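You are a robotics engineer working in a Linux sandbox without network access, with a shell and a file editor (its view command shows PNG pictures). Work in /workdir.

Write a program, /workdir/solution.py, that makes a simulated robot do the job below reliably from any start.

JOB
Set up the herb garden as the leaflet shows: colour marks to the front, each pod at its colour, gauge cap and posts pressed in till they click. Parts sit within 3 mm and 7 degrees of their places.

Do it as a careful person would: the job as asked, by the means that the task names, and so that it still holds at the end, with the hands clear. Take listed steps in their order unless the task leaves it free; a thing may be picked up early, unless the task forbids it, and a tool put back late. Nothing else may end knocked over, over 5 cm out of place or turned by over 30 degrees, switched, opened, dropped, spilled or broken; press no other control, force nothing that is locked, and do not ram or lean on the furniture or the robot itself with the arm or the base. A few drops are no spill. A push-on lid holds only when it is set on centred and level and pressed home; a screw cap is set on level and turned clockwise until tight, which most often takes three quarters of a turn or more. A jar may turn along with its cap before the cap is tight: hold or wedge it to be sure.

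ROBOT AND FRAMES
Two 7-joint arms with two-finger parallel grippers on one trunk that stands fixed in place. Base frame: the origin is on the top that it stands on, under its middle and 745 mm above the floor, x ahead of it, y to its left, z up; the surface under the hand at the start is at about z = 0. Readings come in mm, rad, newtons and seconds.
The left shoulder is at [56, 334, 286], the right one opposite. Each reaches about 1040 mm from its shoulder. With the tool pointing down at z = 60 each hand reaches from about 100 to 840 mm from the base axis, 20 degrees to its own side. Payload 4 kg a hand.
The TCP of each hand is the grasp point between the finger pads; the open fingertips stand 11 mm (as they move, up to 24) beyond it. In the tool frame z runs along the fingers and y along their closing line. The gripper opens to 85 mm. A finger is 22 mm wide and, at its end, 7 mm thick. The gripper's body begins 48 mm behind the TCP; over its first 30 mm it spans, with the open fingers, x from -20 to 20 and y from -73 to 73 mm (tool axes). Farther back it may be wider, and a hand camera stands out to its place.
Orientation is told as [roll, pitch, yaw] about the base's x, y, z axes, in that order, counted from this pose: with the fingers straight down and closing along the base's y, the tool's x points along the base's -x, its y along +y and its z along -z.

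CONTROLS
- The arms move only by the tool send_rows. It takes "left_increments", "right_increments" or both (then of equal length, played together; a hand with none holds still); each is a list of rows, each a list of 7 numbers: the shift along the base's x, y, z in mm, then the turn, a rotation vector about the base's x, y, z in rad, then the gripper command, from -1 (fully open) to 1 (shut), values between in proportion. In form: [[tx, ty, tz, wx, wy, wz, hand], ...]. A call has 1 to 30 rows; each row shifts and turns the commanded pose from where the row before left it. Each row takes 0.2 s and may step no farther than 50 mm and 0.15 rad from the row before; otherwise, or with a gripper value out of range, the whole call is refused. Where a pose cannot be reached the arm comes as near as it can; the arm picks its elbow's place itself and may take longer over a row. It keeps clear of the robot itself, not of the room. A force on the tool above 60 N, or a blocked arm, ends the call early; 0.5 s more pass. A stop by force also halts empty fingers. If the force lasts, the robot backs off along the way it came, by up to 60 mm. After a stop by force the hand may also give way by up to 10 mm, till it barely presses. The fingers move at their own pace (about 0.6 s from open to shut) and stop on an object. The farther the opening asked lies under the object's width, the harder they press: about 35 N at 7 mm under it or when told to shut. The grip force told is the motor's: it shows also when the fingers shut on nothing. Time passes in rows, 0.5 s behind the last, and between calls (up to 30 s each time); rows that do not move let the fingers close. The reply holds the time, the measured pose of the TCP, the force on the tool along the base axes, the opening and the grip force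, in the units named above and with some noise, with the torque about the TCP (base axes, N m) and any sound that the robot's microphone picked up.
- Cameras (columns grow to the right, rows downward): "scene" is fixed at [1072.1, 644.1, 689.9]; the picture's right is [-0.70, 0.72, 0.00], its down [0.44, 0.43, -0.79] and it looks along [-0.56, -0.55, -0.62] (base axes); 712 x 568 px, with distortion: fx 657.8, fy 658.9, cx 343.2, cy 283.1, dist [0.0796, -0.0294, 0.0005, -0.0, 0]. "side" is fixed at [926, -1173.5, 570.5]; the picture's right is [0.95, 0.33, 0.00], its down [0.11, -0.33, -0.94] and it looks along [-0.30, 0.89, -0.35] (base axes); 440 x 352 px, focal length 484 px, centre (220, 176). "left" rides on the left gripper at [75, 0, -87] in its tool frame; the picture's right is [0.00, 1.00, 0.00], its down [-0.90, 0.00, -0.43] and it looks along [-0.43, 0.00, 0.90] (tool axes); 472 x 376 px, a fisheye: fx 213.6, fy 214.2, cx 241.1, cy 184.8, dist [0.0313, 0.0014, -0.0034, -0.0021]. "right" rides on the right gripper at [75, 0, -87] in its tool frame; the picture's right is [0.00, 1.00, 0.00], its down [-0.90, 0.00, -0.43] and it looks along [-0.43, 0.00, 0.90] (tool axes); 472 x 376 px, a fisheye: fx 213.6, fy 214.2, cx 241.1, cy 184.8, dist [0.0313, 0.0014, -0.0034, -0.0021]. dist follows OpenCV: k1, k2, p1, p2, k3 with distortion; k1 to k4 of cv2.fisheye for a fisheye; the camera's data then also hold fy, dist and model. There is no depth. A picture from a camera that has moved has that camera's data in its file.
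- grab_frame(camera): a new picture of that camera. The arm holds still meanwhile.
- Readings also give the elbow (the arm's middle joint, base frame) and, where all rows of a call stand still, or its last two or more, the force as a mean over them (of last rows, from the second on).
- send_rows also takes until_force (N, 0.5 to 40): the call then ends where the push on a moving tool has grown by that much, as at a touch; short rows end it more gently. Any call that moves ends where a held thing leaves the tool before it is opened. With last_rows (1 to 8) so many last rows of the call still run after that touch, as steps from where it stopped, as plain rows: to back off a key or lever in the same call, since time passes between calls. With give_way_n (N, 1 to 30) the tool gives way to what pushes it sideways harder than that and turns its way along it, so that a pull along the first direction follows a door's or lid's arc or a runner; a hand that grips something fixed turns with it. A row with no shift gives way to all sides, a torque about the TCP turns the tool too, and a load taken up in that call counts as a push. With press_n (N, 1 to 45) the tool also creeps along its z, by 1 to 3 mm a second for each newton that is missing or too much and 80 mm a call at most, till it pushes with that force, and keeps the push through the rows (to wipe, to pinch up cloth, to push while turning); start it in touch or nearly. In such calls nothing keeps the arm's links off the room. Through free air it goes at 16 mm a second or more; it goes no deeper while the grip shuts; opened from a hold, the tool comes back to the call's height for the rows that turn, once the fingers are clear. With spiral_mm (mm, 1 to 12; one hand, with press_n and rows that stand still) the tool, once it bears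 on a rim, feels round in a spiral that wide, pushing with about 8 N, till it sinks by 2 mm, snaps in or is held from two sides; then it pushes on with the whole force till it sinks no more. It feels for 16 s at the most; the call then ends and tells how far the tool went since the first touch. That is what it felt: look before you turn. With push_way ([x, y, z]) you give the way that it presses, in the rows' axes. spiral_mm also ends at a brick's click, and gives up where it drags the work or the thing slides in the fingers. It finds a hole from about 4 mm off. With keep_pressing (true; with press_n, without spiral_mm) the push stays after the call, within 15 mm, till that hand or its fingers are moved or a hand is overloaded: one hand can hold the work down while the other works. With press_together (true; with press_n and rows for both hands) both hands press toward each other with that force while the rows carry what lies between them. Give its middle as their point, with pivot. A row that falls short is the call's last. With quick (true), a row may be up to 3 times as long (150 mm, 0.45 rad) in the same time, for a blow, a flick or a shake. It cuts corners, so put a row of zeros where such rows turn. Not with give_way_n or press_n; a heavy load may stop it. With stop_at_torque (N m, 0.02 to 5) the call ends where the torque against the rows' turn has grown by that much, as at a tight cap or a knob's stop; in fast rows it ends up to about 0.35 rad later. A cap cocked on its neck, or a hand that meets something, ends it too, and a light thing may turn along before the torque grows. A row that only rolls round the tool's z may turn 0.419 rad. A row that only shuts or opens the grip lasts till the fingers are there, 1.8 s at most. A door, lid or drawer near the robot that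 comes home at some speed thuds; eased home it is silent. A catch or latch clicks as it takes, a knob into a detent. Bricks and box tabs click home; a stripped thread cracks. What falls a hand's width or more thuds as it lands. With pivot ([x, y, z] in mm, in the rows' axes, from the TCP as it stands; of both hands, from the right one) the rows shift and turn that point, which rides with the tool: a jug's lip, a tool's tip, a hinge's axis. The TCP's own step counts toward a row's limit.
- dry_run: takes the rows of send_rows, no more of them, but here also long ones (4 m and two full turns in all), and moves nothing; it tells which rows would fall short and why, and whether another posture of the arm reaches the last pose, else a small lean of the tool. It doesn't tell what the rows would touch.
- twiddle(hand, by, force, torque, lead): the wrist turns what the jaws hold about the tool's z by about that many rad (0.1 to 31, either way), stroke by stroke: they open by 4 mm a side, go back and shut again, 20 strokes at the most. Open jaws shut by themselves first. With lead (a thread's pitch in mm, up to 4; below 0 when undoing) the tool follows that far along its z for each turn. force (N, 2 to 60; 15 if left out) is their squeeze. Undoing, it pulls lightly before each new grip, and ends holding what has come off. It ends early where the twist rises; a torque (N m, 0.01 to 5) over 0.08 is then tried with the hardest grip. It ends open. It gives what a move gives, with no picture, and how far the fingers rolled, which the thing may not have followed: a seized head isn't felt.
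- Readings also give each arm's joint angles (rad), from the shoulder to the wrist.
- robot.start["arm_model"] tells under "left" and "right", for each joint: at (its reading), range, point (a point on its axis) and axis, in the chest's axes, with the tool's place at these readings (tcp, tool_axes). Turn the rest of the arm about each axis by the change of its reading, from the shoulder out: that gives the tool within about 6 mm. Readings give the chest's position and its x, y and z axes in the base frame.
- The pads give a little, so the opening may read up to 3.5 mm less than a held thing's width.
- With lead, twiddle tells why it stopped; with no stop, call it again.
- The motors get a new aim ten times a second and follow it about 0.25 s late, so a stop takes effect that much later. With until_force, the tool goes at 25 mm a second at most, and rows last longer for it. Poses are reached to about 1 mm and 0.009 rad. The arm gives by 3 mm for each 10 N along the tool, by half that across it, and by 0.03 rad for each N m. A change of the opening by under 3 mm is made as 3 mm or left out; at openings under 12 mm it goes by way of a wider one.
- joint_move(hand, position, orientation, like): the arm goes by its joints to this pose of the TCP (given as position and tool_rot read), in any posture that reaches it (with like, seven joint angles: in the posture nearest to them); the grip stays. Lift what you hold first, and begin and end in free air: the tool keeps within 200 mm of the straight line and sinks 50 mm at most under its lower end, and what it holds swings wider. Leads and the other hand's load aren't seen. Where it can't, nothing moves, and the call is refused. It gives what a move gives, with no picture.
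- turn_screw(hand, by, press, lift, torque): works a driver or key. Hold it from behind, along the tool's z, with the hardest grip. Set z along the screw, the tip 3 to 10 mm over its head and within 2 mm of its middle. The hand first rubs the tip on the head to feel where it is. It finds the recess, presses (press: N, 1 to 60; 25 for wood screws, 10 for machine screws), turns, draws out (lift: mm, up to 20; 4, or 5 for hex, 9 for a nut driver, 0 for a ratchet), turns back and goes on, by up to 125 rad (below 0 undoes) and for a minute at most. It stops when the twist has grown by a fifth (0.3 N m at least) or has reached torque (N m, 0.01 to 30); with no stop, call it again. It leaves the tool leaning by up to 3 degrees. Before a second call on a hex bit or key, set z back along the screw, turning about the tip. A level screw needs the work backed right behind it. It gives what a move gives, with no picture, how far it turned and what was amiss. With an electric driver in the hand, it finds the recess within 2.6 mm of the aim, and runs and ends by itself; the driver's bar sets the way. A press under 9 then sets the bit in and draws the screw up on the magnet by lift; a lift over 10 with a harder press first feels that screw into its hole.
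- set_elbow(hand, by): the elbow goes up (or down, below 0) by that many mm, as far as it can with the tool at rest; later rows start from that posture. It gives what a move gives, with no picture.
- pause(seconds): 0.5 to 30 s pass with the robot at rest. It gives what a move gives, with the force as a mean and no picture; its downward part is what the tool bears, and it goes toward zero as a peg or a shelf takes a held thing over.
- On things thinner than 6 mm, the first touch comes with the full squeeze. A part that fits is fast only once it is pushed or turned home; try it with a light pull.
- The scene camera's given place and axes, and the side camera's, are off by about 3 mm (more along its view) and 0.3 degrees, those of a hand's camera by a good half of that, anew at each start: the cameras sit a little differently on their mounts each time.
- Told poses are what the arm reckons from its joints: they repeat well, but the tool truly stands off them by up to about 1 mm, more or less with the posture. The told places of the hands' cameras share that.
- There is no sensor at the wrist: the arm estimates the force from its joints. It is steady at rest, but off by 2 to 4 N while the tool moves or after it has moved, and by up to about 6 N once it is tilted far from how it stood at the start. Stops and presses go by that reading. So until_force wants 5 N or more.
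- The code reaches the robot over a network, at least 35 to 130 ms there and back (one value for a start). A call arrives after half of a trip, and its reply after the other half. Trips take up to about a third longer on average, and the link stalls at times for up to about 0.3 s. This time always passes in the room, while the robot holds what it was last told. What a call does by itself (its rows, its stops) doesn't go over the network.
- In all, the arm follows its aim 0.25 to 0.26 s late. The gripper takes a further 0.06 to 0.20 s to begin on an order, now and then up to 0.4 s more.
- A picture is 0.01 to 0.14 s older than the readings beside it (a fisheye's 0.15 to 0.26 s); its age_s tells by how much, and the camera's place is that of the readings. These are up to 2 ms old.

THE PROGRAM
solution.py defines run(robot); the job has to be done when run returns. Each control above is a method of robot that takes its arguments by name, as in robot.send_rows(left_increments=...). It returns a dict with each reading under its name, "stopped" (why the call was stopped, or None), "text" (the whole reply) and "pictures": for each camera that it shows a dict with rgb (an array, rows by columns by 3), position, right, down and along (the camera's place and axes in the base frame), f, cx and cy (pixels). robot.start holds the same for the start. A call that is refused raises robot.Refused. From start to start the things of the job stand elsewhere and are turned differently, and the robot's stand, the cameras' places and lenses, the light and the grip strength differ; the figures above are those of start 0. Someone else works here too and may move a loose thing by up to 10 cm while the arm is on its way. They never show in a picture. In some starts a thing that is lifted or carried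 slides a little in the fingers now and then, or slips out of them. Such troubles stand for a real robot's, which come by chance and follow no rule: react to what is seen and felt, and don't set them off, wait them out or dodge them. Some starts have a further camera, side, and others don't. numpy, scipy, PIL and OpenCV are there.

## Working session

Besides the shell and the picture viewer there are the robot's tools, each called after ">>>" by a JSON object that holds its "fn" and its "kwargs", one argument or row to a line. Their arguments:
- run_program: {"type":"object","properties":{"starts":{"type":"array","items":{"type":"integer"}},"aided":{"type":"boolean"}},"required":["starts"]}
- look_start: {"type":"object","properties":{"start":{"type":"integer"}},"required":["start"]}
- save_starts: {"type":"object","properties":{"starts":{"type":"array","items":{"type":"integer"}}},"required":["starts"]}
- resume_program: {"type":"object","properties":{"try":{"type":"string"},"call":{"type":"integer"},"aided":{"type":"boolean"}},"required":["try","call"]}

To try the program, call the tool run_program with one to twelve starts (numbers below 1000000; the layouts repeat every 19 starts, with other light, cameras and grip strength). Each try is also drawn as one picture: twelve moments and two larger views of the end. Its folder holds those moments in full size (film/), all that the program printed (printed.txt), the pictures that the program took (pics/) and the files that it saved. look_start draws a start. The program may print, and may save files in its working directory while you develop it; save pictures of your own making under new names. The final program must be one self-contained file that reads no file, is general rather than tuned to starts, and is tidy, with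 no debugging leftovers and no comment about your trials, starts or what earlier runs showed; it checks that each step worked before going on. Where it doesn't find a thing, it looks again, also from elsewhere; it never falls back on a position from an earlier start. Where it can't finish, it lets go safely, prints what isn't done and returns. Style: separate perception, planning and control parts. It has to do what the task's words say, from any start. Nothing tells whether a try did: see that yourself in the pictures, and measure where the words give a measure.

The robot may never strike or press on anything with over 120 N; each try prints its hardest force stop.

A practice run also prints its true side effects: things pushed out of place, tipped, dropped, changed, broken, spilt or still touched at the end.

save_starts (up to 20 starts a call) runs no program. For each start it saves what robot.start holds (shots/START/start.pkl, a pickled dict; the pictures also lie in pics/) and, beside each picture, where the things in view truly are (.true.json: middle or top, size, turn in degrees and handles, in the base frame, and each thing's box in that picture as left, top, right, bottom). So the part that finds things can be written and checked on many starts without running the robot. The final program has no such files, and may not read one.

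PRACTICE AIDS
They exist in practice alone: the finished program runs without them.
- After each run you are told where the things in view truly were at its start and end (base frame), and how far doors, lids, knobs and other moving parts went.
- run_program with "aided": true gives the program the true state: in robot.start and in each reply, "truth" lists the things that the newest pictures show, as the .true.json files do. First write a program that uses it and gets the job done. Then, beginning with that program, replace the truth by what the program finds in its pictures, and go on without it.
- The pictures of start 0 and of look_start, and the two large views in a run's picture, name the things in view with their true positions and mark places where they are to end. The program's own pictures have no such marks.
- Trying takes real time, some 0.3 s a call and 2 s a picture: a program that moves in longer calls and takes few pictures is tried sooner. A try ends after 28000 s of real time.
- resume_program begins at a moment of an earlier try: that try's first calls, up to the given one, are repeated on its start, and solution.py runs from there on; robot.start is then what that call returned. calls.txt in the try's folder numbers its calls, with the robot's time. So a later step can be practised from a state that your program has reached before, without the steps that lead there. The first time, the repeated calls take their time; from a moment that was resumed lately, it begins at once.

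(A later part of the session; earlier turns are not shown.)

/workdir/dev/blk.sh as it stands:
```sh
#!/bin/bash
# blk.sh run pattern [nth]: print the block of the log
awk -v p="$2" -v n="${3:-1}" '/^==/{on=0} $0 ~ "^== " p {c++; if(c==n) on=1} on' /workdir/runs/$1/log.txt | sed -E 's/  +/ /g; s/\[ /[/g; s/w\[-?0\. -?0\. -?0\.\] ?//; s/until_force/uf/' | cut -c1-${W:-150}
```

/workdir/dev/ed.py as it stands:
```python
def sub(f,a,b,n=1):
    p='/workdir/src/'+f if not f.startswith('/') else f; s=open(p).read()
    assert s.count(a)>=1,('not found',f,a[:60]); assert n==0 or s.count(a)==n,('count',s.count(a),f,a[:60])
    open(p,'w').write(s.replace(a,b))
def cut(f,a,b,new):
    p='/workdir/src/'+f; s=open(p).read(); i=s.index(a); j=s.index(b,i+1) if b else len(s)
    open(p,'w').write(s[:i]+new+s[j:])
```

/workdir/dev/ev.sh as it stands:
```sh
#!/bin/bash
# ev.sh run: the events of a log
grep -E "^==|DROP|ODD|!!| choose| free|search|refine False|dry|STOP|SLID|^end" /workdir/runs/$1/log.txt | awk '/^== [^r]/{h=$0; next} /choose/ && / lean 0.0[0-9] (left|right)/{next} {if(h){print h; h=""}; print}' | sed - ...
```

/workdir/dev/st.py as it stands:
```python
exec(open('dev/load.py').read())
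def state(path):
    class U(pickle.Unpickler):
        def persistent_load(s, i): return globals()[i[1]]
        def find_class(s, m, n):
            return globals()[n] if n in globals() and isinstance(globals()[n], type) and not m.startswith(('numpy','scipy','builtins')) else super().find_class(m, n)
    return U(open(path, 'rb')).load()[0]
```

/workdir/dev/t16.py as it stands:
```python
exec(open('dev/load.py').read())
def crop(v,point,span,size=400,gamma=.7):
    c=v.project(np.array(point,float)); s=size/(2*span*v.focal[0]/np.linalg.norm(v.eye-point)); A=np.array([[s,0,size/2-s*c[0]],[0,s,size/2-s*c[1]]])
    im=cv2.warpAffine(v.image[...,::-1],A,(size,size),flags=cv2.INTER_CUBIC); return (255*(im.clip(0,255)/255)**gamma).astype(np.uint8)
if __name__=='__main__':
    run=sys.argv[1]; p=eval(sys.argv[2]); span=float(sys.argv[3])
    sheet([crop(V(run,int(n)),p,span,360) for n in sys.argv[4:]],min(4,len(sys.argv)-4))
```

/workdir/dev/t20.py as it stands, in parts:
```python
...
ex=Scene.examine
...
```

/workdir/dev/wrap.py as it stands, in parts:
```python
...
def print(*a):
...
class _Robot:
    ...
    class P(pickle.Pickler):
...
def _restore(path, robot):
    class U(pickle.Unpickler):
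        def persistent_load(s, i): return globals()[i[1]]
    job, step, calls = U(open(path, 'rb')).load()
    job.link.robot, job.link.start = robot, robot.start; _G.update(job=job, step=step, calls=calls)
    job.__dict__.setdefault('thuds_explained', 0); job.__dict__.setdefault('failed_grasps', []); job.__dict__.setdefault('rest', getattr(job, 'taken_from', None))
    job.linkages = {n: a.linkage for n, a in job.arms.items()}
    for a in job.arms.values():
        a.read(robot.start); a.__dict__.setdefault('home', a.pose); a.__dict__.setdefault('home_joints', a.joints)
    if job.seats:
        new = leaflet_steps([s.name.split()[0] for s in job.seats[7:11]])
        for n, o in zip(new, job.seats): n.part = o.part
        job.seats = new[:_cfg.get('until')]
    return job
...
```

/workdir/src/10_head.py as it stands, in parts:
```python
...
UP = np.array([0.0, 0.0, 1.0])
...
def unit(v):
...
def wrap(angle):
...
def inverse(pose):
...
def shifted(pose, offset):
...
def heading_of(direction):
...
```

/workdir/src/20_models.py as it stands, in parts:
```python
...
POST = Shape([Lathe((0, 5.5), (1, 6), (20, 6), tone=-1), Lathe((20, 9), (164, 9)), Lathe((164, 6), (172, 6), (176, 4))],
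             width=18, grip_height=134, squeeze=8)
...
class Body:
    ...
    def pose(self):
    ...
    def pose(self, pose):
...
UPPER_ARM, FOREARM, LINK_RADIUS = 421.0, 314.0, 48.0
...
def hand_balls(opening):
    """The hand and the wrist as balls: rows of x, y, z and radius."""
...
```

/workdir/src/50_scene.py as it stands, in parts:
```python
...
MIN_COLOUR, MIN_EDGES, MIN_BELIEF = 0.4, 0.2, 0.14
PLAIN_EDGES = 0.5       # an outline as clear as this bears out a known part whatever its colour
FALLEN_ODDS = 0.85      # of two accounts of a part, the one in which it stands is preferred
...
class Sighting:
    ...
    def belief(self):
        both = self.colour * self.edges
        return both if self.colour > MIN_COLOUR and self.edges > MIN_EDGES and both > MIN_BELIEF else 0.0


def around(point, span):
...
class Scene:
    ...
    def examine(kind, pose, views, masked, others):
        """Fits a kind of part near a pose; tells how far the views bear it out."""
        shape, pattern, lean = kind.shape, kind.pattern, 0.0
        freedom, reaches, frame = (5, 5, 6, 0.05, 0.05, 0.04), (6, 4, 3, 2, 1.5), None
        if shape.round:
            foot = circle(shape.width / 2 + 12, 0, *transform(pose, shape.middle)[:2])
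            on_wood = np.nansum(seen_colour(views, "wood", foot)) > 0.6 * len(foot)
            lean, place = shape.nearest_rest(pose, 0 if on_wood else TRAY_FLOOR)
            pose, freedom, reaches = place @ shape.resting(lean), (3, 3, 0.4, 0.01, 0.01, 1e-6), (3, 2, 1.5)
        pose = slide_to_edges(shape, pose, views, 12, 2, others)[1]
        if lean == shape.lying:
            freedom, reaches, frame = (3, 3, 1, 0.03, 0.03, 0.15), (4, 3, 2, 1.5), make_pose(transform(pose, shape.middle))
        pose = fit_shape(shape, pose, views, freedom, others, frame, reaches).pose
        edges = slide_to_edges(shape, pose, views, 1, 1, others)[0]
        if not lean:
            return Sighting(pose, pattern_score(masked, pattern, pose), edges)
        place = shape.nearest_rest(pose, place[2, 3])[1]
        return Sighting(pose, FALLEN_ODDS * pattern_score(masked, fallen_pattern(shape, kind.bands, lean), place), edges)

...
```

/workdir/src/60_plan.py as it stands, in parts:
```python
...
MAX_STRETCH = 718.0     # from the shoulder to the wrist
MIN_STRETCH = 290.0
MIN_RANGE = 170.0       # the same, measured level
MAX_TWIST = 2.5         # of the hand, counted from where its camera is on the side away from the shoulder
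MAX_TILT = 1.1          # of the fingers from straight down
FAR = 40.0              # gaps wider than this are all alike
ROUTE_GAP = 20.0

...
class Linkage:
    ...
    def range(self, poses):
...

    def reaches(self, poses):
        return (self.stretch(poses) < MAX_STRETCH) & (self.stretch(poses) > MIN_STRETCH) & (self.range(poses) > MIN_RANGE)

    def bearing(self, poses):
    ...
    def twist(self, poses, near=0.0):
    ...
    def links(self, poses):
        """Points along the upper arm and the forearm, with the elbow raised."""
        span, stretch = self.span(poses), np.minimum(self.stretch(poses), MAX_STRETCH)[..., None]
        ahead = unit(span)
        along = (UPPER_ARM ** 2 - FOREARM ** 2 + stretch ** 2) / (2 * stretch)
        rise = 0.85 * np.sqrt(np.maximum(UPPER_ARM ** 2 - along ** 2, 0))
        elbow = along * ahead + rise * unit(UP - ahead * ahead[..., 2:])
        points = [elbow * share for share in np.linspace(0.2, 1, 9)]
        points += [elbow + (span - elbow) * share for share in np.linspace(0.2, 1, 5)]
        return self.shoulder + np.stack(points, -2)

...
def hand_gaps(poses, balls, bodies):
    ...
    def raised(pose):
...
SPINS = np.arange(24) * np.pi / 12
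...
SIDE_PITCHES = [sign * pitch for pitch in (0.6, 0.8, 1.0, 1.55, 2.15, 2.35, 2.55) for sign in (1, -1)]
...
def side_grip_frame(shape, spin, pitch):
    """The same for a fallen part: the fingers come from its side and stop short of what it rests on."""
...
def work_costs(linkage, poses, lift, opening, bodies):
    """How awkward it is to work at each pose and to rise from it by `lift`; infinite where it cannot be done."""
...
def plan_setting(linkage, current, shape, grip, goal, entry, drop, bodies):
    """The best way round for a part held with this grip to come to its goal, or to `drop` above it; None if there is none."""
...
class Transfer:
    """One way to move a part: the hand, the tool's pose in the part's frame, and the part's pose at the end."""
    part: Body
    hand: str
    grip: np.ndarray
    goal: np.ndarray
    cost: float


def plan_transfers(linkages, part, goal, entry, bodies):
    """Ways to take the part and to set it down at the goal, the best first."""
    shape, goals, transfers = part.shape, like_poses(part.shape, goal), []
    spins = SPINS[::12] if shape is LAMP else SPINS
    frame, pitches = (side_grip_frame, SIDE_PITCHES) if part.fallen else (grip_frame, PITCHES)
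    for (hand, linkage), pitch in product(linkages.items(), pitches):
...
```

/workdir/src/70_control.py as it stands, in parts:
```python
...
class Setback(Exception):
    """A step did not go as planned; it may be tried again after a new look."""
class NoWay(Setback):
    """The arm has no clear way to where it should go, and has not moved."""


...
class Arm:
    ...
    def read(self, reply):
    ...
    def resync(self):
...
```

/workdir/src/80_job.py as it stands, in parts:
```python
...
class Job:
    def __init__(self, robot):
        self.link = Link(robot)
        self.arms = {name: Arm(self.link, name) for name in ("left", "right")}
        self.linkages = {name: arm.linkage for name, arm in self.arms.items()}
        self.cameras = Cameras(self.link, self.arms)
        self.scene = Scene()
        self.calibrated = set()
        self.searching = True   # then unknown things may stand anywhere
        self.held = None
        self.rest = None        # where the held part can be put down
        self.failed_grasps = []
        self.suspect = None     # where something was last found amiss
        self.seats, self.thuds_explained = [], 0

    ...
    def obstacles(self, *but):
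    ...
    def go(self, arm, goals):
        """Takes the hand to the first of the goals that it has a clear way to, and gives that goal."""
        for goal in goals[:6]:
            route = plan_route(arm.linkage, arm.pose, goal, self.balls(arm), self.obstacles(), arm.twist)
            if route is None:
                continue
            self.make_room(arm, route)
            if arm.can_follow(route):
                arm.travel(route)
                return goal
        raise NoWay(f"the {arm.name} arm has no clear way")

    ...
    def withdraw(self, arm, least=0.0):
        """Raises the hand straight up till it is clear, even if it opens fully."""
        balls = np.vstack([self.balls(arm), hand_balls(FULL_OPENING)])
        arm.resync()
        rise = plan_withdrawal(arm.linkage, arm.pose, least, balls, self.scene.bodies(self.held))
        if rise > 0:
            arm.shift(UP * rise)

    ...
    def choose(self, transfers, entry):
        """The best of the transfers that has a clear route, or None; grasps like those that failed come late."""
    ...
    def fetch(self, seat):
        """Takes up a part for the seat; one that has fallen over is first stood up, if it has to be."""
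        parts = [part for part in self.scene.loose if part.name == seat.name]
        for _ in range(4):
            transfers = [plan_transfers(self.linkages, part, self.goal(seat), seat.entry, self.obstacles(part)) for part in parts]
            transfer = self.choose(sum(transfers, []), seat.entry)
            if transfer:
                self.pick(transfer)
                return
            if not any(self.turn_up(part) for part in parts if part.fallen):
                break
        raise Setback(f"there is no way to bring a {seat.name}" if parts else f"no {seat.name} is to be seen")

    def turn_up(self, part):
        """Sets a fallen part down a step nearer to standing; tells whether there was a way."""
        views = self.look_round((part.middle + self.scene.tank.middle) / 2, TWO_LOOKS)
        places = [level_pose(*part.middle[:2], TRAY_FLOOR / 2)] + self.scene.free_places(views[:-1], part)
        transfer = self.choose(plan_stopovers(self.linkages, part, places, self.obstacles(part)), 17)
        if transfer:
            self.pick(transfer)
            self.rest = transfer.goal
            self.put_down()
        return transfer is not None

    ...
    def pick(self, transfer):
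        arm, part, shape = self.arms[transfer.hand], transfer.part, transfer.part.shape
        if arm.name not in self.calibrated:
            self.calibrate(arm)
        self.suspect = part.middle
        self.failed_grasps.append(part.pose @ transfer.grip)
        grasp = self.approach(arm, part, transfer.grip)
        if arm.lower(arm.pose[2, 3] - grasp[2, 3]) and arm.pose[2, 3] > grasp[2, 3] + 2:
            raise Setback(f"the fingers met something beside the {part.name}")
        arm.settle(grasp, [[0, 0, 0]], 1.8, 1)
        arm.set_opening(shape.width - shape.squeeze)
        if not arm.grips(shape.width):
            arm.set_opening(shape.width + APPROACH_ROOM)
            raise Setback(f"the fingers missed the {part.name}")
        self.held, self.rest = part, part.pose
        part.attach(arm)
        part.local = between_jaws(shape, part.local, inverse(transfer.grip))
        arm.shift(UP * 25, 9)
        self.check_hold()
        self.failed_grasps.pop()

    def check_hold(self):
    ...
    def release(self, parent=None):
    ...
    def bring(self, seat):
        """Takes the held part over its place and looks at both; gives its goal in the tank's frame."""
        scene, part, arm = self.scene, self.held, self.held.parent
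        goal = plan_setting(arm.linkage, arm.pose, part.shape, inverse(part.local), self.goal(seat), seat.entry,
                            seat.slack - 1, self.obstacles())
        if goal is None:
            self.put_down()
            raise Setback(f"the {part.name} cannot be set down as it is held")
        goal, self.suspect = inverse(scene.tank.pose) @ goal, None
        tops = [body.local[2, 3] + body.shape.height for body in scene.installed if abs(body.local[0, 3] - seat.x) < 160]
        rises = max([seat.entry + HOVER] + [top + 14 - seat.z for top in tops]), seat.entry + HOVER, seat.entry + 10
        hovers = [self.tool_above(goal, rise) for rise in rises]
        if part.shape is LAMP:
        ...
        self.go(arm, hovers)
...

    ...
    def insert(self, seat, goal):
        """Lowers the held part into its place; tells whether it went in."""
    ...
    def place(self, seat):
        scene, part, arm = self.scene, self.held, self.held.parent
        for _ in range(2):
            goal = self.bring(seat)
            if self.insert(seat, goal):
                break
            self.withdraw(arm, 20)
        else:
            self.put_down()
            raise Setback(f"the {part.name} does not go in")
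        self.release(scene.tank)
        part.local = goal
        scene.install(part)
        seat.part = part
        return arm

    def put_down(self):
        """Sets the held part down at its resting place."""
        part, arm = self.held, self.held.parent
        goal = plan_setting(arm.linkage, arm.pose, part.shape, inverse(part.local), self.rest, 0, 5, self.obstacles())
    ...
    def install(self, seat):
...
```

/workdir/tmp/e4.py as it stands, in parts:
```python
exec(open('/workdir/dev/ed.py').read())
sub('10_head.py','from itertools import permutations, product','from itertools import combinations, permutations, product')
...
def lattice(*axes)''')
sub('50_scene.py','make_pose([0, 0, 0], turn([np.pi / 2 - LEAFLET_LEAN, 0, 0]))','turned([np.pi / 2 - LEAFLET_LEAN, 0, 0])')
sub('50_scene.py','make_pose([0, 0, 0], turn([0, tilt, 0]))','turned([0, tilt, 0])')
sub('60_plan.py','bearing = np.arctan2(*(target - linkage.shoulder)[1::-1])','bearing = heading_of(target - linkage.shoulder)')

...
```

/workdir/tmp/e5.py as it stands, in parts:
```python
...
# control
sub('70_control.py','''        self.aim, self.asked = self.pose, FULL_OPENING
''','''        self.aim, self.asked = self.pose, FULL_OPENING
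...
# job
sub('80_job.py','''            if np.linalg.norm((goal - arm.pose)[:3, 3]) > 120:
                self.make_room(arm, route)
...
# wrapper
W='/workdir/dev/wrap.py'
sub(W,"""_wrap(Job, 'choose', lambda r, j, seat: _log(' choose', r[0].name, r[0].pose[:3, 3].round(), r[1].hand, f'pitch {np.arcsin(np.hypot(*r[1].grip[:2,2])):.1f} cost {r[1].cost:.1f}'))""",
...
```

```bash
cd /workdir && cp -r src tmp/src_v5 && cat > tmp/e1.py <<'EOF'
exec(open('/workdir/dev/ed.py').read())
sub('60_plan.py', '''MAX_TILT = 1.1          # of the fingers from straight down
''', '''MAX_TILT = 1.1          # of the fingers from straight down
MAX_BEND = 1.98         # of the hand against the forearm
''')
sub('60_plan.py', '''    def reaches(self, poses):
        return (self.stretch(poses) < MAX_STRETCH) & (self.stretch(poses) > MIN_STRETCH) & (self.range(poses) > MIN_RANGE)
''', '''    def elbow(self, poses, raised=1.0):
        """The elbow's place, counted from the shoulder, when it is raised by that share of what it can be."""
        ahead, stretch = unit(self.span(poses)), np.minimum(self.stretch(poses), MAX_STRETCH)[..., None]
        along = (UPPER_ARM ** 2 - FOREARM ** 2 + stretch ** 2) / (2 * stretch)
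        rise = raised * np.sqrt(np.maximum(UPPER_ARM ** 2 - along ** 2, 0))
        return along * ahead + rise * unit(UP - ahead * ahead[..., 2:])

    def bend(self, poses):
        forearm = unit(self.span(poses) - self.elbow(poses))
        return np.arccos(np.clip((forearm * poses[..., :3, 2]).sum(-1), -1, 1))

    def reaches(self, poses):
        stretch = self.stretch(poses)
        return (stretch < MAX_STRETCH) & (stretch > MIN_STRETCH) & (self.range(poses) > MIN_RANGE) & (self.bend(poses) < MAX_BEND)
''')
cut('60_plan.py', '''        """Points along the upper arm and the forearm, with the elbow raised."""''', '''        points = [elbow * share''', '''        """Points along the upper arm and the forearm."""
        span, elbow = self.span(poses), self.elbow(poses, 0.85)
''')
sub('60_plan.py', '''    cost: float

''', '''    cost: float

    @property
    def awkward(self):
        """Whether it had better be stood up first; a post is too slender for that."""
        return self.part.fallen and self.part.shape is not POST and self.cost > 8.5

''')
sub('80_job.py', '''        for goal in goals[:6]:
            route =''', '''        arm.resync()
        for goal in goals[:6]:
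            route =''')
cut('80_job.py', '''        for _ in range(4):
            transfers = [plan_transfers''', '''    def turn_up''', '''        for stopovers_left in (3, 2, 1, 0):
            transfers = [transfer for part in parts for transfer in
                         plan_transfers(self.linkages, part, self.goal(seat), seat.entry, self.obstacles(part))]
            transfer = self.choose([transfer for transfer in transfers if not transfer.awkward], seat.entry)
            if transfer or not stopovers_left or not any(self.turn_up(part) for part in parts if part.fallen):
                break
        transfer = transfer or self.choose(transfers, seat.entry)
        if transfer is None:
            raise Setback(f"there is no way to bring a {seat.name}" if parts else f"no {seat.name} is to be seen")
        self.pick(transfer)

''')
sub('80_job.py', '''        self.check_hold()
        self.failed_grasps.pop()
''', '''        self.check_hold()
''')
sub('80_job.py', 'self.failed_grasps = []\n', 'self.tried_grasps = []  # since the last part went in\n')
sub('80_job.py', 'self.failed_grasps', 'self.tried_grasps', 0)
sub('80_job.py', '''        goal = plan_setting(arm.linkage, arm.pose, part.shape, inverse(part.local), self.goal(seat), seat.entry,
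                            seat.slack - 1, self.obstacles())
        if goal is None:
            self.put_down()
            raise Setback(f"the {part.name} cannot be set down as it is held")
''', '''        goal = plan_setting(arm.linkage, arm.pose, part.shape, inverse(part.local), self.goal(seat), seat.entry,
                            seat.slack - 1, self.obstacles())
        if goal is None:
            raise NoWay(f"the {part.name} cannot be set down as it is held")
''')
sub('80_job.py', '''        for _ in range(2):
            goal = self.bring(seat)
            if self.insert(seat, goal):
                break
            self.withdraw(arm, 20)
        else:
            self.put_down()
            raise Setback(f"the {part.name} does not go in")
        self.release(scene.tank)
        part.local = goal
        scene.install(part)
        seat.part = part
        return arm
''', '''        try:
            for _ in range(2):
                goal = self.bring(seat)
                if self.insert(seat, goal):
                    break
                self.withdraw(arm, 20)
            else:
                raise NoWay(f"the {part.name} does not go in")
        except NoWay:
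            self.put_down()
            raise
        self.release(scene.tank)
        part.local = goal
        scene.install(part)
        seat.part, self.tried_grasps = part, []
        return arm
''')
sub('70_control.py', '''    """The arm has no clear way to where it should go, and has not moved."""''', '''    """There is no clear way to where the hand should go."""''')
sub('/workdir/dev/wrap.py', "'failed_grasps'", "'tried_grasps'")
EOF
python3 tmp/e1.py && dev/build.sh dev/wrap.py && for r in 1 2 4 5 6; do echo "--- $r"; dev/ev.sh 015_start$r | grep -E "float" | head -20; done
```

```text
2288 solution.py
--- 1
 search, missing then ['green pod', 'purple pod', 'yellow pod', 'red pod', 'basket', 'dome', 'float', 'post']
== float 0 t83.4
DROP float at [318. 80. 20.] tilt -0.6
!! Setback: the float slipped out of the fingers.
 ODD float [332, 73, 9] yaw 68.0 tilt 90 true - belief [99. 99. 99.]
== float 0 t123.6
 choose 1 float [333. 74. 12.] lean 1.57 right pitch 1.0 cost 17.9 to [461. -49. 6.] lean 0.00
 ODD float [467, -64, 53] yaw 105.0 tilt 0 true - belief [2. -11. -0.]
--- 2
 search, missing then ['green pod', 'purple pod', 'yellow pod', 'red pod', 'basket', 'dome', 'float', 'post']
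== float 0 t104.8
DROP float at [400. -121. 20.] tilt -0.4
!! Setback: the float slipped out of the fingers.
 ODD float [348, -11, 9] yaw 119.0 tilt 90 true - belief [99. 99. 99.]
== float 0 t140.4
 choose 1 float [348. -11. 13.] lean 1.57 left pitch 1.0 cost 17.1 to [524. -83. 6.] lean 0.00
!! Setback: the float does not go in.
== float 0 t233.6
 choose 30 float [349. -10. 11.] lean 1.57 left pitch 1.6 cost 2.8 to [316. -43. 11.] lean 1.57
 choose 2 float [349. -10. 11.] lean 1.57 left pitch 0.8 cost 12.6 to [526. -75. 6.] lean 0.00
!! Setback: the fingers met something beside the float.
== float 0 t305.9
 choose 2 float [348. -10. 13.] lean 1.57 left pitch 1.0 cost 11.8 to [527. -75. 6.] lean 0.00
!! Setback: the float does not go in.
== float 0 t396.0
 choose 2 float [348. -11. 11.] lean 1.57 left pitch 1.0 cost 11.6 to [537. -68. 6.] lean 0.00
!! Setback: the float does not go in.
== float 0 t493.2
 choose 5 float [348. -11. 11.] lean 1.57 left pitch 0.8 cost 10.4 to [540. -63. 6.] lean 0.00
--- 4
 search, missing then ['green pod', 'purple pod', 'yellow pod', 'red pod', 'basket', 'dome', 'float', 'post']
--- 5
 search, missing then ['green pod', 'purple pod', 'yellow pod', 'red pod', 'basket', 'dome', 'float', 'post']
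== float 0 t100.4
DROP float at [343. 107. 20.] tilt 0.4
!! Setback: the float slipped out of the fingers.
 ODD float [385, 195, 9] yaw 66.0 tilt 90 true - belief [99. 99. 99.]
== float 0 t132.6
 choose 5 float [386. 195. 12.] lean 1.57 right pitch 2.2 cost 5.6 to [400. -174. 9.] lean 1.57
!! Setback: the fingers met something beside the float.
== float 0 t179.6
 choose 5 float [386. 196. 12.] lean 1.57 right pitch 2.2 cost 5.6 to [399. -173. 9.] lean 1.57
!! Setback: the fingers met something beside the float.
== float 0 t223.5
 choose 5 float [386. 196. 13.] lean 1.57 right pitch 2.2 cost 5.6 to [399. -174. 9.] lean 1.57
!! Setback: the fingers met something beside the float.
== float 0 t268.2
 choose 5 float [385. 196. 12.] lean 1.57 right pitch 2.2 cost 5.6 to [399. -173. 9.] lean 1.57
!! Setback: the fingers met something beside the float.
== float 0 t311.5
 choose 5 float [385. 196. 12.] lean 1.57 right pitch 2.2 cost 5.7 to [400. -173. 9.] lean 1.57
!! Setback: the fingers met something beside the float.
--- 6
 search, missing then ['green pod', 'purple pod', 'yellow pod', 'red pod', 'basket', 'dome', 'float', 'post']
```

```bash
cd /workdir && grep -nE "saved state|^== (float|post|cap|dome)" runs/015_start5/log.txt | head -8; W=170 dev/blk.sh 015_start5 float 2 | head -50
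```

```text
56: saved state 0 at call 40
95: saved state 1 at call 65
96:== float 0 t100.4 cpu 27
114: saved state 2 at call 79
139:== float 0 t132.6 cpu 31
165: saved state 3 at call 121
194:== float 0 t179.6 cpu 35
220: saved state 4 at call 164
== float 0 t132.6 cpu 31
 choose 0
 #99 t138.0 l n8 d[238.9 -31.3 -16.3] w[0. 0. 416.] -> [444.9, 40.7, 307.2] F[-1.6 0. -2.9] o85.2/0.0 
 pic 34 left #100
 #102 t139.7 l n5 d[25.3 121. 0. ] w[0. 0. 254.] -> [469.5, 162.0, 307.2] F[-1.2 -1.2 -1. ] o85.2/0.1 
 pic 35 left #103
 pic 36 scene #104
 free [[370.0, 173.0], [370.0, 53.0], [400.0, -37.0], [400.0, -127.0], [460.0, 203.0], [580.0, 203.0]]
 choose 5 float [386. 195. 12.] lean 1.57 right pitch 2.2 cost 5.6 to [400. -174. 9.] lean 1.57
 #106 t143.0 l n7 d[-124.4 -6.6 -181.2] w[0. 0. -164.] -> [344.7, 155.0, 125.7] F[-2.1 -0.3 0.1] o85.2/0.1 
 pic 37 left #107
 #109 t145.8 l n10 d[12.1 111.8 40. ] w[0. -0. 339.] -> [357.7, 266.1, 166.1] F[-0.5 -0.6 -1.4] o85.2/0.1 
 pic 38 left #110
 pic 39 scene #111
 #112 t148.5 l n10 d[18.3 283.3 200.7] w[0. 0. 829.] -> [375.5, 550.2, 367.4] F[-0.5 -1.7 -1.9] o85.2/0.0 
 #114 t152.6 r n17 d[-72.7 566. -271.4] w[0. 0. 1219.] -> [362.9, 155.1, 94.8] F[-0.7 0. -0.4] o84.8/0.1 
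 pic 40 right #115
 pic 41 right #116
 refine True float edge 0.58 [428.3 175.4 12.7] yaw -13.27 tilt [-911. 413.]
 #118 t156.6 r n15 d[7.9 46.7 -28.6] w[490. 150. 1697.] -> [370.7, 201.7, 65.8] F[0.8 0.5 0.2] o32.4/0.1 
 pic 42 right #119
 refine True float edge 0.59 [426.7 176.1 12.8] yaw 75.05 tilt [-910. 414.]
 #120 t157.7 r n2 d[-2.9 1.2 0.4] -> [368.5, 203.2, 66.6] F[0.3 0.3 -1.5] o32.4/0.0 
 #121 t159.9 r n7 d[0. 0. -33.5] {'uf': 8.0} -> [368.5, 203.1, 40.4] F[0.7 1.8 2. ] o32.4/0.2 TOUCH 
!! Setback: the fingers met something beside the float.
```

```bash
cd /workdir && cat > dev/t22.py <<'EOF'
exec(open('dev/st.py').read())
j=state(sys.argv[1]); name=sys.argv[2]
j.linkages={n:a.linkage for n,a in j.arms.items()}
part=[b for b in j.scene.loose if b.name==name and b.fallen][0]
print(part.middle, np.degrees(heading_of(part.pose[:3,2])))
bodies=j.scene.bodies(part)
for h,L in j.linkages.items():
    for pitch in SIDE_PITCHES:
        g=np.array([side_grip_frame(part.shape,s,pitch) for s in SPINS]); P=part.pose@g
        c=work_costs(L,P,75,part.shape.width+14,bodies); i=np.argmin(c)
        lev=np.abs(P[:,2,1])<0.2; lev&=P[:,2,2]<-0.4
        if lev.any():
            k=np.flatnonzero(lev)
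            k=k[np.argmin(np.abs(P[k,2,1]))]
            print(h,pitch,f'cost {c[i]:.1f}', f'stretch {L.stretch(P[k]):.0f} range {L.range(P[k]):.0f} twist {L.twist(P[k]):.2f} bend {L.bend(P[k]):.2f} gaps', hand_gaps(P[k],hand_balls(part.shape.width+14),bodies).min().round(1), 'lifted bend', L.bend(shifted(P[k],UP*75)).round(2))
EOF
python3 dev/t22.py runs/015_start5/state03.pkl float; grep -nE "saved state|^== (float)" runs/015_start2/log.txt | head -8
```

```text
[383.96 195.58  12.8 ] 155.56295438935797
left 0.6 cost inf stretch 90 range 39 twist 2.99 bend 2.61 gaps -36.5 lifted bend 2.68
left -0.6 cost inf stretch 90 range 39 twist -0.16 bend 2.61 gaps -36.5 lifted bend 2.68
left 0.8 cost inf stretch 91 range 85 twist 3.07 bend 2.70 gaps -35.3 lifted bend 1.87
left -0.8 cost inf stretch 91 range 85 twist -0.07 bend 2.70 gaps -35.3 lifted bend 1.87
left 1.0 cost inf stretch 139 range 139 twist 3.10 bend 1.26 gaps -23.5 lifted bend 0.58
left -1.0 cost inf stretch 139 range 139 twist -0.04 bend 1.26 gaps -7.7 lifted bend 0.58
left 1.55 cost inf stretch 317 range 312 twist 3.12 bend 0.26 gaps -2.0 lifted bend 0.54
left -1.55 cost inf stretch 317 range 312 twist -0.02 bend 0.26 gaps -2.0 lifted bend 0.54
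left 2.15 cost inf stretch 502 range 502 twist 3.13 bend 1.17 gaps 3.5 lifted bend 1.34
left -2.15 cost inf stretch 502 range 502 twist -0.01 bend 1.17 gaps -15.3 lifted bend 1.34
left 2.35 cost inf stretch 557 range 556 twist 3.13 bend 1.44 gaps -6.8 lifted bend 1.58
left -2.35 cost inf stretch 557 range 556 twist -0.01 bend 1.44 gaps -23.3 lifted bend 1.58
left 2.55 cost inf stretch 607 range 601 twist 3.13 bend 1.70 gaps -16.4 lifted bend 1.81
left -2.55 cost inf stretch 607 range 601 twist -0.01 bend 1.70 gaps -27.7 lifted bend 1.81
right 0.6 cost inf stretch 665 range 660 twist 1.20 bend 1.47 gaps -36.5 lifted bend 1.53
right -0.6 cost inf stretch 665 range 660 twist -1.94 bend 1.47 gaps -36.5 lifted bend 1.53
right 0.8 cost inf stretch 646 range 645 twist 1.27 bend 1.31 gaps -35.3 lifted bend 1.4
right -0.8 cost inf stretch 646 range 645 twist -1.87 bend 1.31 gaps -35.3 lifted bend 1.4
right 1.0 cost inf stretch 631 range 631 twist 1.35 bend 1.17 gaps -23.5 lifted bend 1.28
right -1.0 cost inf stretch 631 range 631 twist -1.79 bend 1.17 gaps -7.7 lifted bend 1.28
right 1.55 cost inf stretch 620 range 617 twist 1.63 bend 0.99 gaps -2.0 lifted bend 1.14
right -1.55 cost inf stretch 620 range 617 twist -1.51 bend 0.99 gaps -2.0 lifted bend 1.14
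right 2.15 cost 2.5 stretch 656 range 656 twist 1.92 bend 1.30 gaps 3.5 lifted bend 1.41
right -2.15 cost inf stretch 656 range 656 twist -1.22 bend 1.30 gaps -15.3 lifted bend 1.41
right 2.35 cost inf stretch 678 range 677 twist 2.00 bend 1.47 gaps -6.8 lifted bend 1.56
right -2.35 cost inf stretch 678 range 677 twist -1.14 bend 1.47 gaps -23.3 lifted bend 1.56
right 2.55 cost inf stretch 702 range 697 twist 2.06 bend 1.66 gaps -16.4 lifted bend 1.72
right -2.55 cost inf stretch 702 range 697 twist -1.09 bend 1.66 gaps -27.7 lifted bend 1.72
61: saved state 0 at call 47
98: saved state 1 at call 70
99:== float 0 t104.8 cpu 27
118: saved state 2 at call 85
137:== float 0 t140.4 cpu 31
213: saved state 3 at call 152
219:== float 0 t233.6 cpu 36
268: saved state 4 at call 206
```

```bash
cd /workdir && python3 - <<'EOF'
exec(open('/workdir/dev/ed.py').read())
sub('50_scene.py','(3, 3, 1, 0.03, 0.03, 0.15)','(3, 3, 2.5, 0.03, 0.03, 0.15)')
EOF
for r in 1 2; do echo "--- $r"; grep -nE "ODD (cap|basket|gauge)|DROP (cap|basket)|search, missing then \['(cap|basket)" runs/015_start$r/log.txt | head -8 | cut -c1-150; done
```

```text
--- 1
238:DROP cap at [ 535. -455.   20.] tilt -0.8
259: search, missing then ['cap']
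283: search, missing then ['cap']
307: search, missing then ['cap']
331: search, missing then ['cap']
355: search, missing then ['cap']
375: search, missing then ['cap']
389: search, missing then ['cap']
--- 2
545:DROP basket at [396.  60.  20.] tilt -0.9
555:    ODD basket [387.0, 52.0, 19.0] yaw 134.0 tilt 77 true - belief [ -71. -126.   -8.]
579: search, missing then ['basket']
602: search, missing then ['basket']
624: search, missing then ['basket']
635: search, missing then ['basket']
655: search, missing then ['basket']
671: search, missing then ['basket']
```

```bash
cd /workdir && sed -n 556,579p runs/015_start2/log.txt | grep pic; sed -n 240,259p runs/015_start1/log.txt | grep pic
```

```text
  pic 138 scene #412
  pic 139 left #416
  pic 140 left #419
  pic 141 left #422
  pic 142 left #425
  pic 143 scene #426
  pic 56 right #165
  pic 57 scene #166
  pic 58 right #169
  pic 59 right #172
  pic 60 right #175
  pic 61 right #178
  pic 62 scene #179
```

```bash
cd /workdir && python3 dev/t20.py 015_start2 basket '[387,52]' 139 140 141 142 143; python3 dev/t20.py 015_start1 cap '[535,-455]' 58 59 60 61 62; python3 dev/t16.py 015_start2 '[387,52,19]' 70 139 140 141 142 143; cp tmp/a.png tmp/b.png;  python3 dev/t16.py 015_start1 '[535,-455,19]' 130 58 59 60 61 62; python3 -c "
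import cv2,numpy as np
a,b=cv2.imread('/workdir/tmp/b.png'),cv2.imread('/workdir/tmp/a.png'); print(a.shape,b.shape); cv2.imwrite('/workdir/tmp/a.png',np.vstack([a,b]))"
```

```text
  [458.32 178.39  26.53] lean 0 head 162 yaw 0 colour 0.91 edges 0.53 belief 0.48
  [522.44 177.85  26.53] lean 0 head -172 yaw -0 colour 0.89 edges 0.59 belief 0.53
  [586.36 177.14  26.51] lean 0 head 66 yaw -0 colour 0.89 edges 0.60 belief 0.54
  [522.79 114.21  22.68] lean 77 head 87 yaw 87 colour 0.48 edges 0.18 belief 0.00
  [520.62 105.18  22.29] lean 77 head 104 yaw 104 colour 0.83 edges 0.30 belief 0.25
  [519.52 118.07  22.93] lean 77 head -94 yaw -94 colour 0.41 edges 0.14 belief 0.00
  [387.85  52.49  18.6 ] lean 77 head 45 yaw 45 colour 0.28 edges 0.54 belief 0.00
  [387.75  52.58  18.56] lean 77 head 44 yaw 43 colour 0.28 edges 0.53 belief 0.00
  [394.4   53.1   18.37] lean 77 head 150 yaw 150 colour 0.26 edges 0.24 belief 0.00
  [519.64 117.65  26.5 ] lean 180 head -5 yaw -180 colour 0.61 edges 0.08 belief 0.00
time 1.7 []
  [ 534.55 -450.63   19.6 ] lean 90 head 81 yaw -97 colour 0.35 edges 0.46 belief 0.00
  [ 534.56 -451.23   20.16] lean 90 head -99 yaw -84 colour 0.21 edges 0.42 belief 0.00
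  [ 534.49 -450.44   19.46] lean 90 head 80 yaw -95 colour 0.35 edges 0.45 belief 0.00
  [ 530.54 -449.7    26.35] lean 180 head -102 yaw 180 colour 0.37 edges 0.19 belief 0.00
time 1.2 []
(720, 1440, 3) (720, 1440, 3)
```

View /workdir/tmp/a.png

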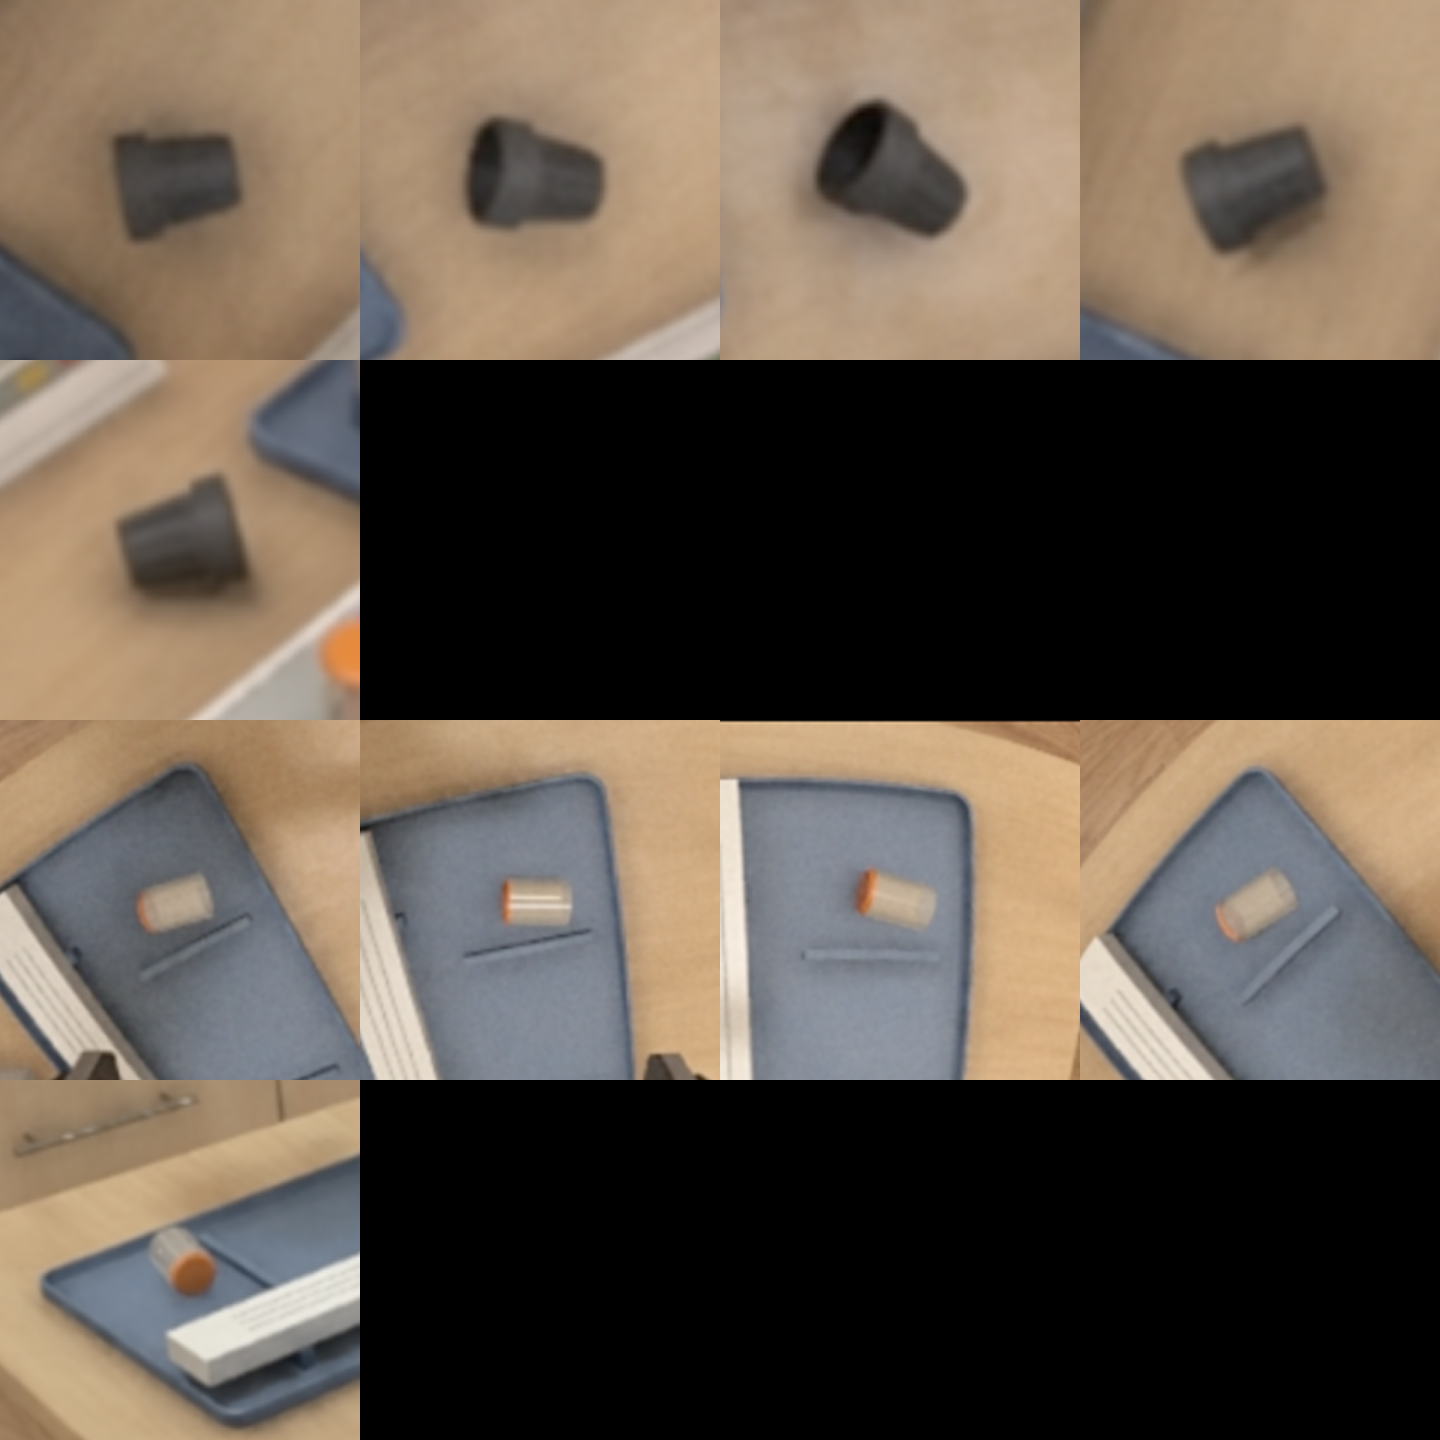

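```bash
cd /workdir && python3 - <<'EOF'
exec(open('/workdir/dev/ed.py').read())
sub('50_scene.py','''PLAIN_EDGES = 0.5       # an outline as clear as this bears out a known part whatever its colour''','''PLAIN_EDGES = 0.44      # an outline as clear as this makes up for a doubtful colour''')
sub('50_scene.py','''        both = self.colour * self.edges
        return both if self.colour > MIN_COLOUR and self.edges > MIN_EDGES and both > MIN_BELIEF else 0.0
''','''        both = self.colour * self.edges
        plausible = self.edges > (MIN_EDGES if self.colour > MIN_COLOUR else PLAIN_EDGES)
        return both if plausible and both > MIN_BELIEF else 0.0
''')
EOF
python3 dev/t20.py 015_start2 basket '[387,52]' 139 140 141 142 143 | tail -1; python3 dev/t20.py 015_start1 cap '[535,-455]' 58 59 60 61 62 | tail -1; dev/build.sh dev/wrap.py; cat dev/cfg.json; grep -h "refine" runs/01[135]_*/log.txt | awk '{print $2, $3, $4, $5, $6}' | grep False | sort | uniq -c | sort -k1nr | head -20
```

```text
time 1.8 [('basket', array([387.85,  52.49,  18.6 ]))]
time 1.3 [('cap', array([ 534.55, -450.63,   19.6 ]))]
2289 solution.py
{}
      2 False cap edge 0.70 [
      1 False basket edge 0.21 [582.1
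      1 False cap edge 0.71 [
      1 False post edge 0.18 [397.9
      1 False post edge 0.19 [388.2
```

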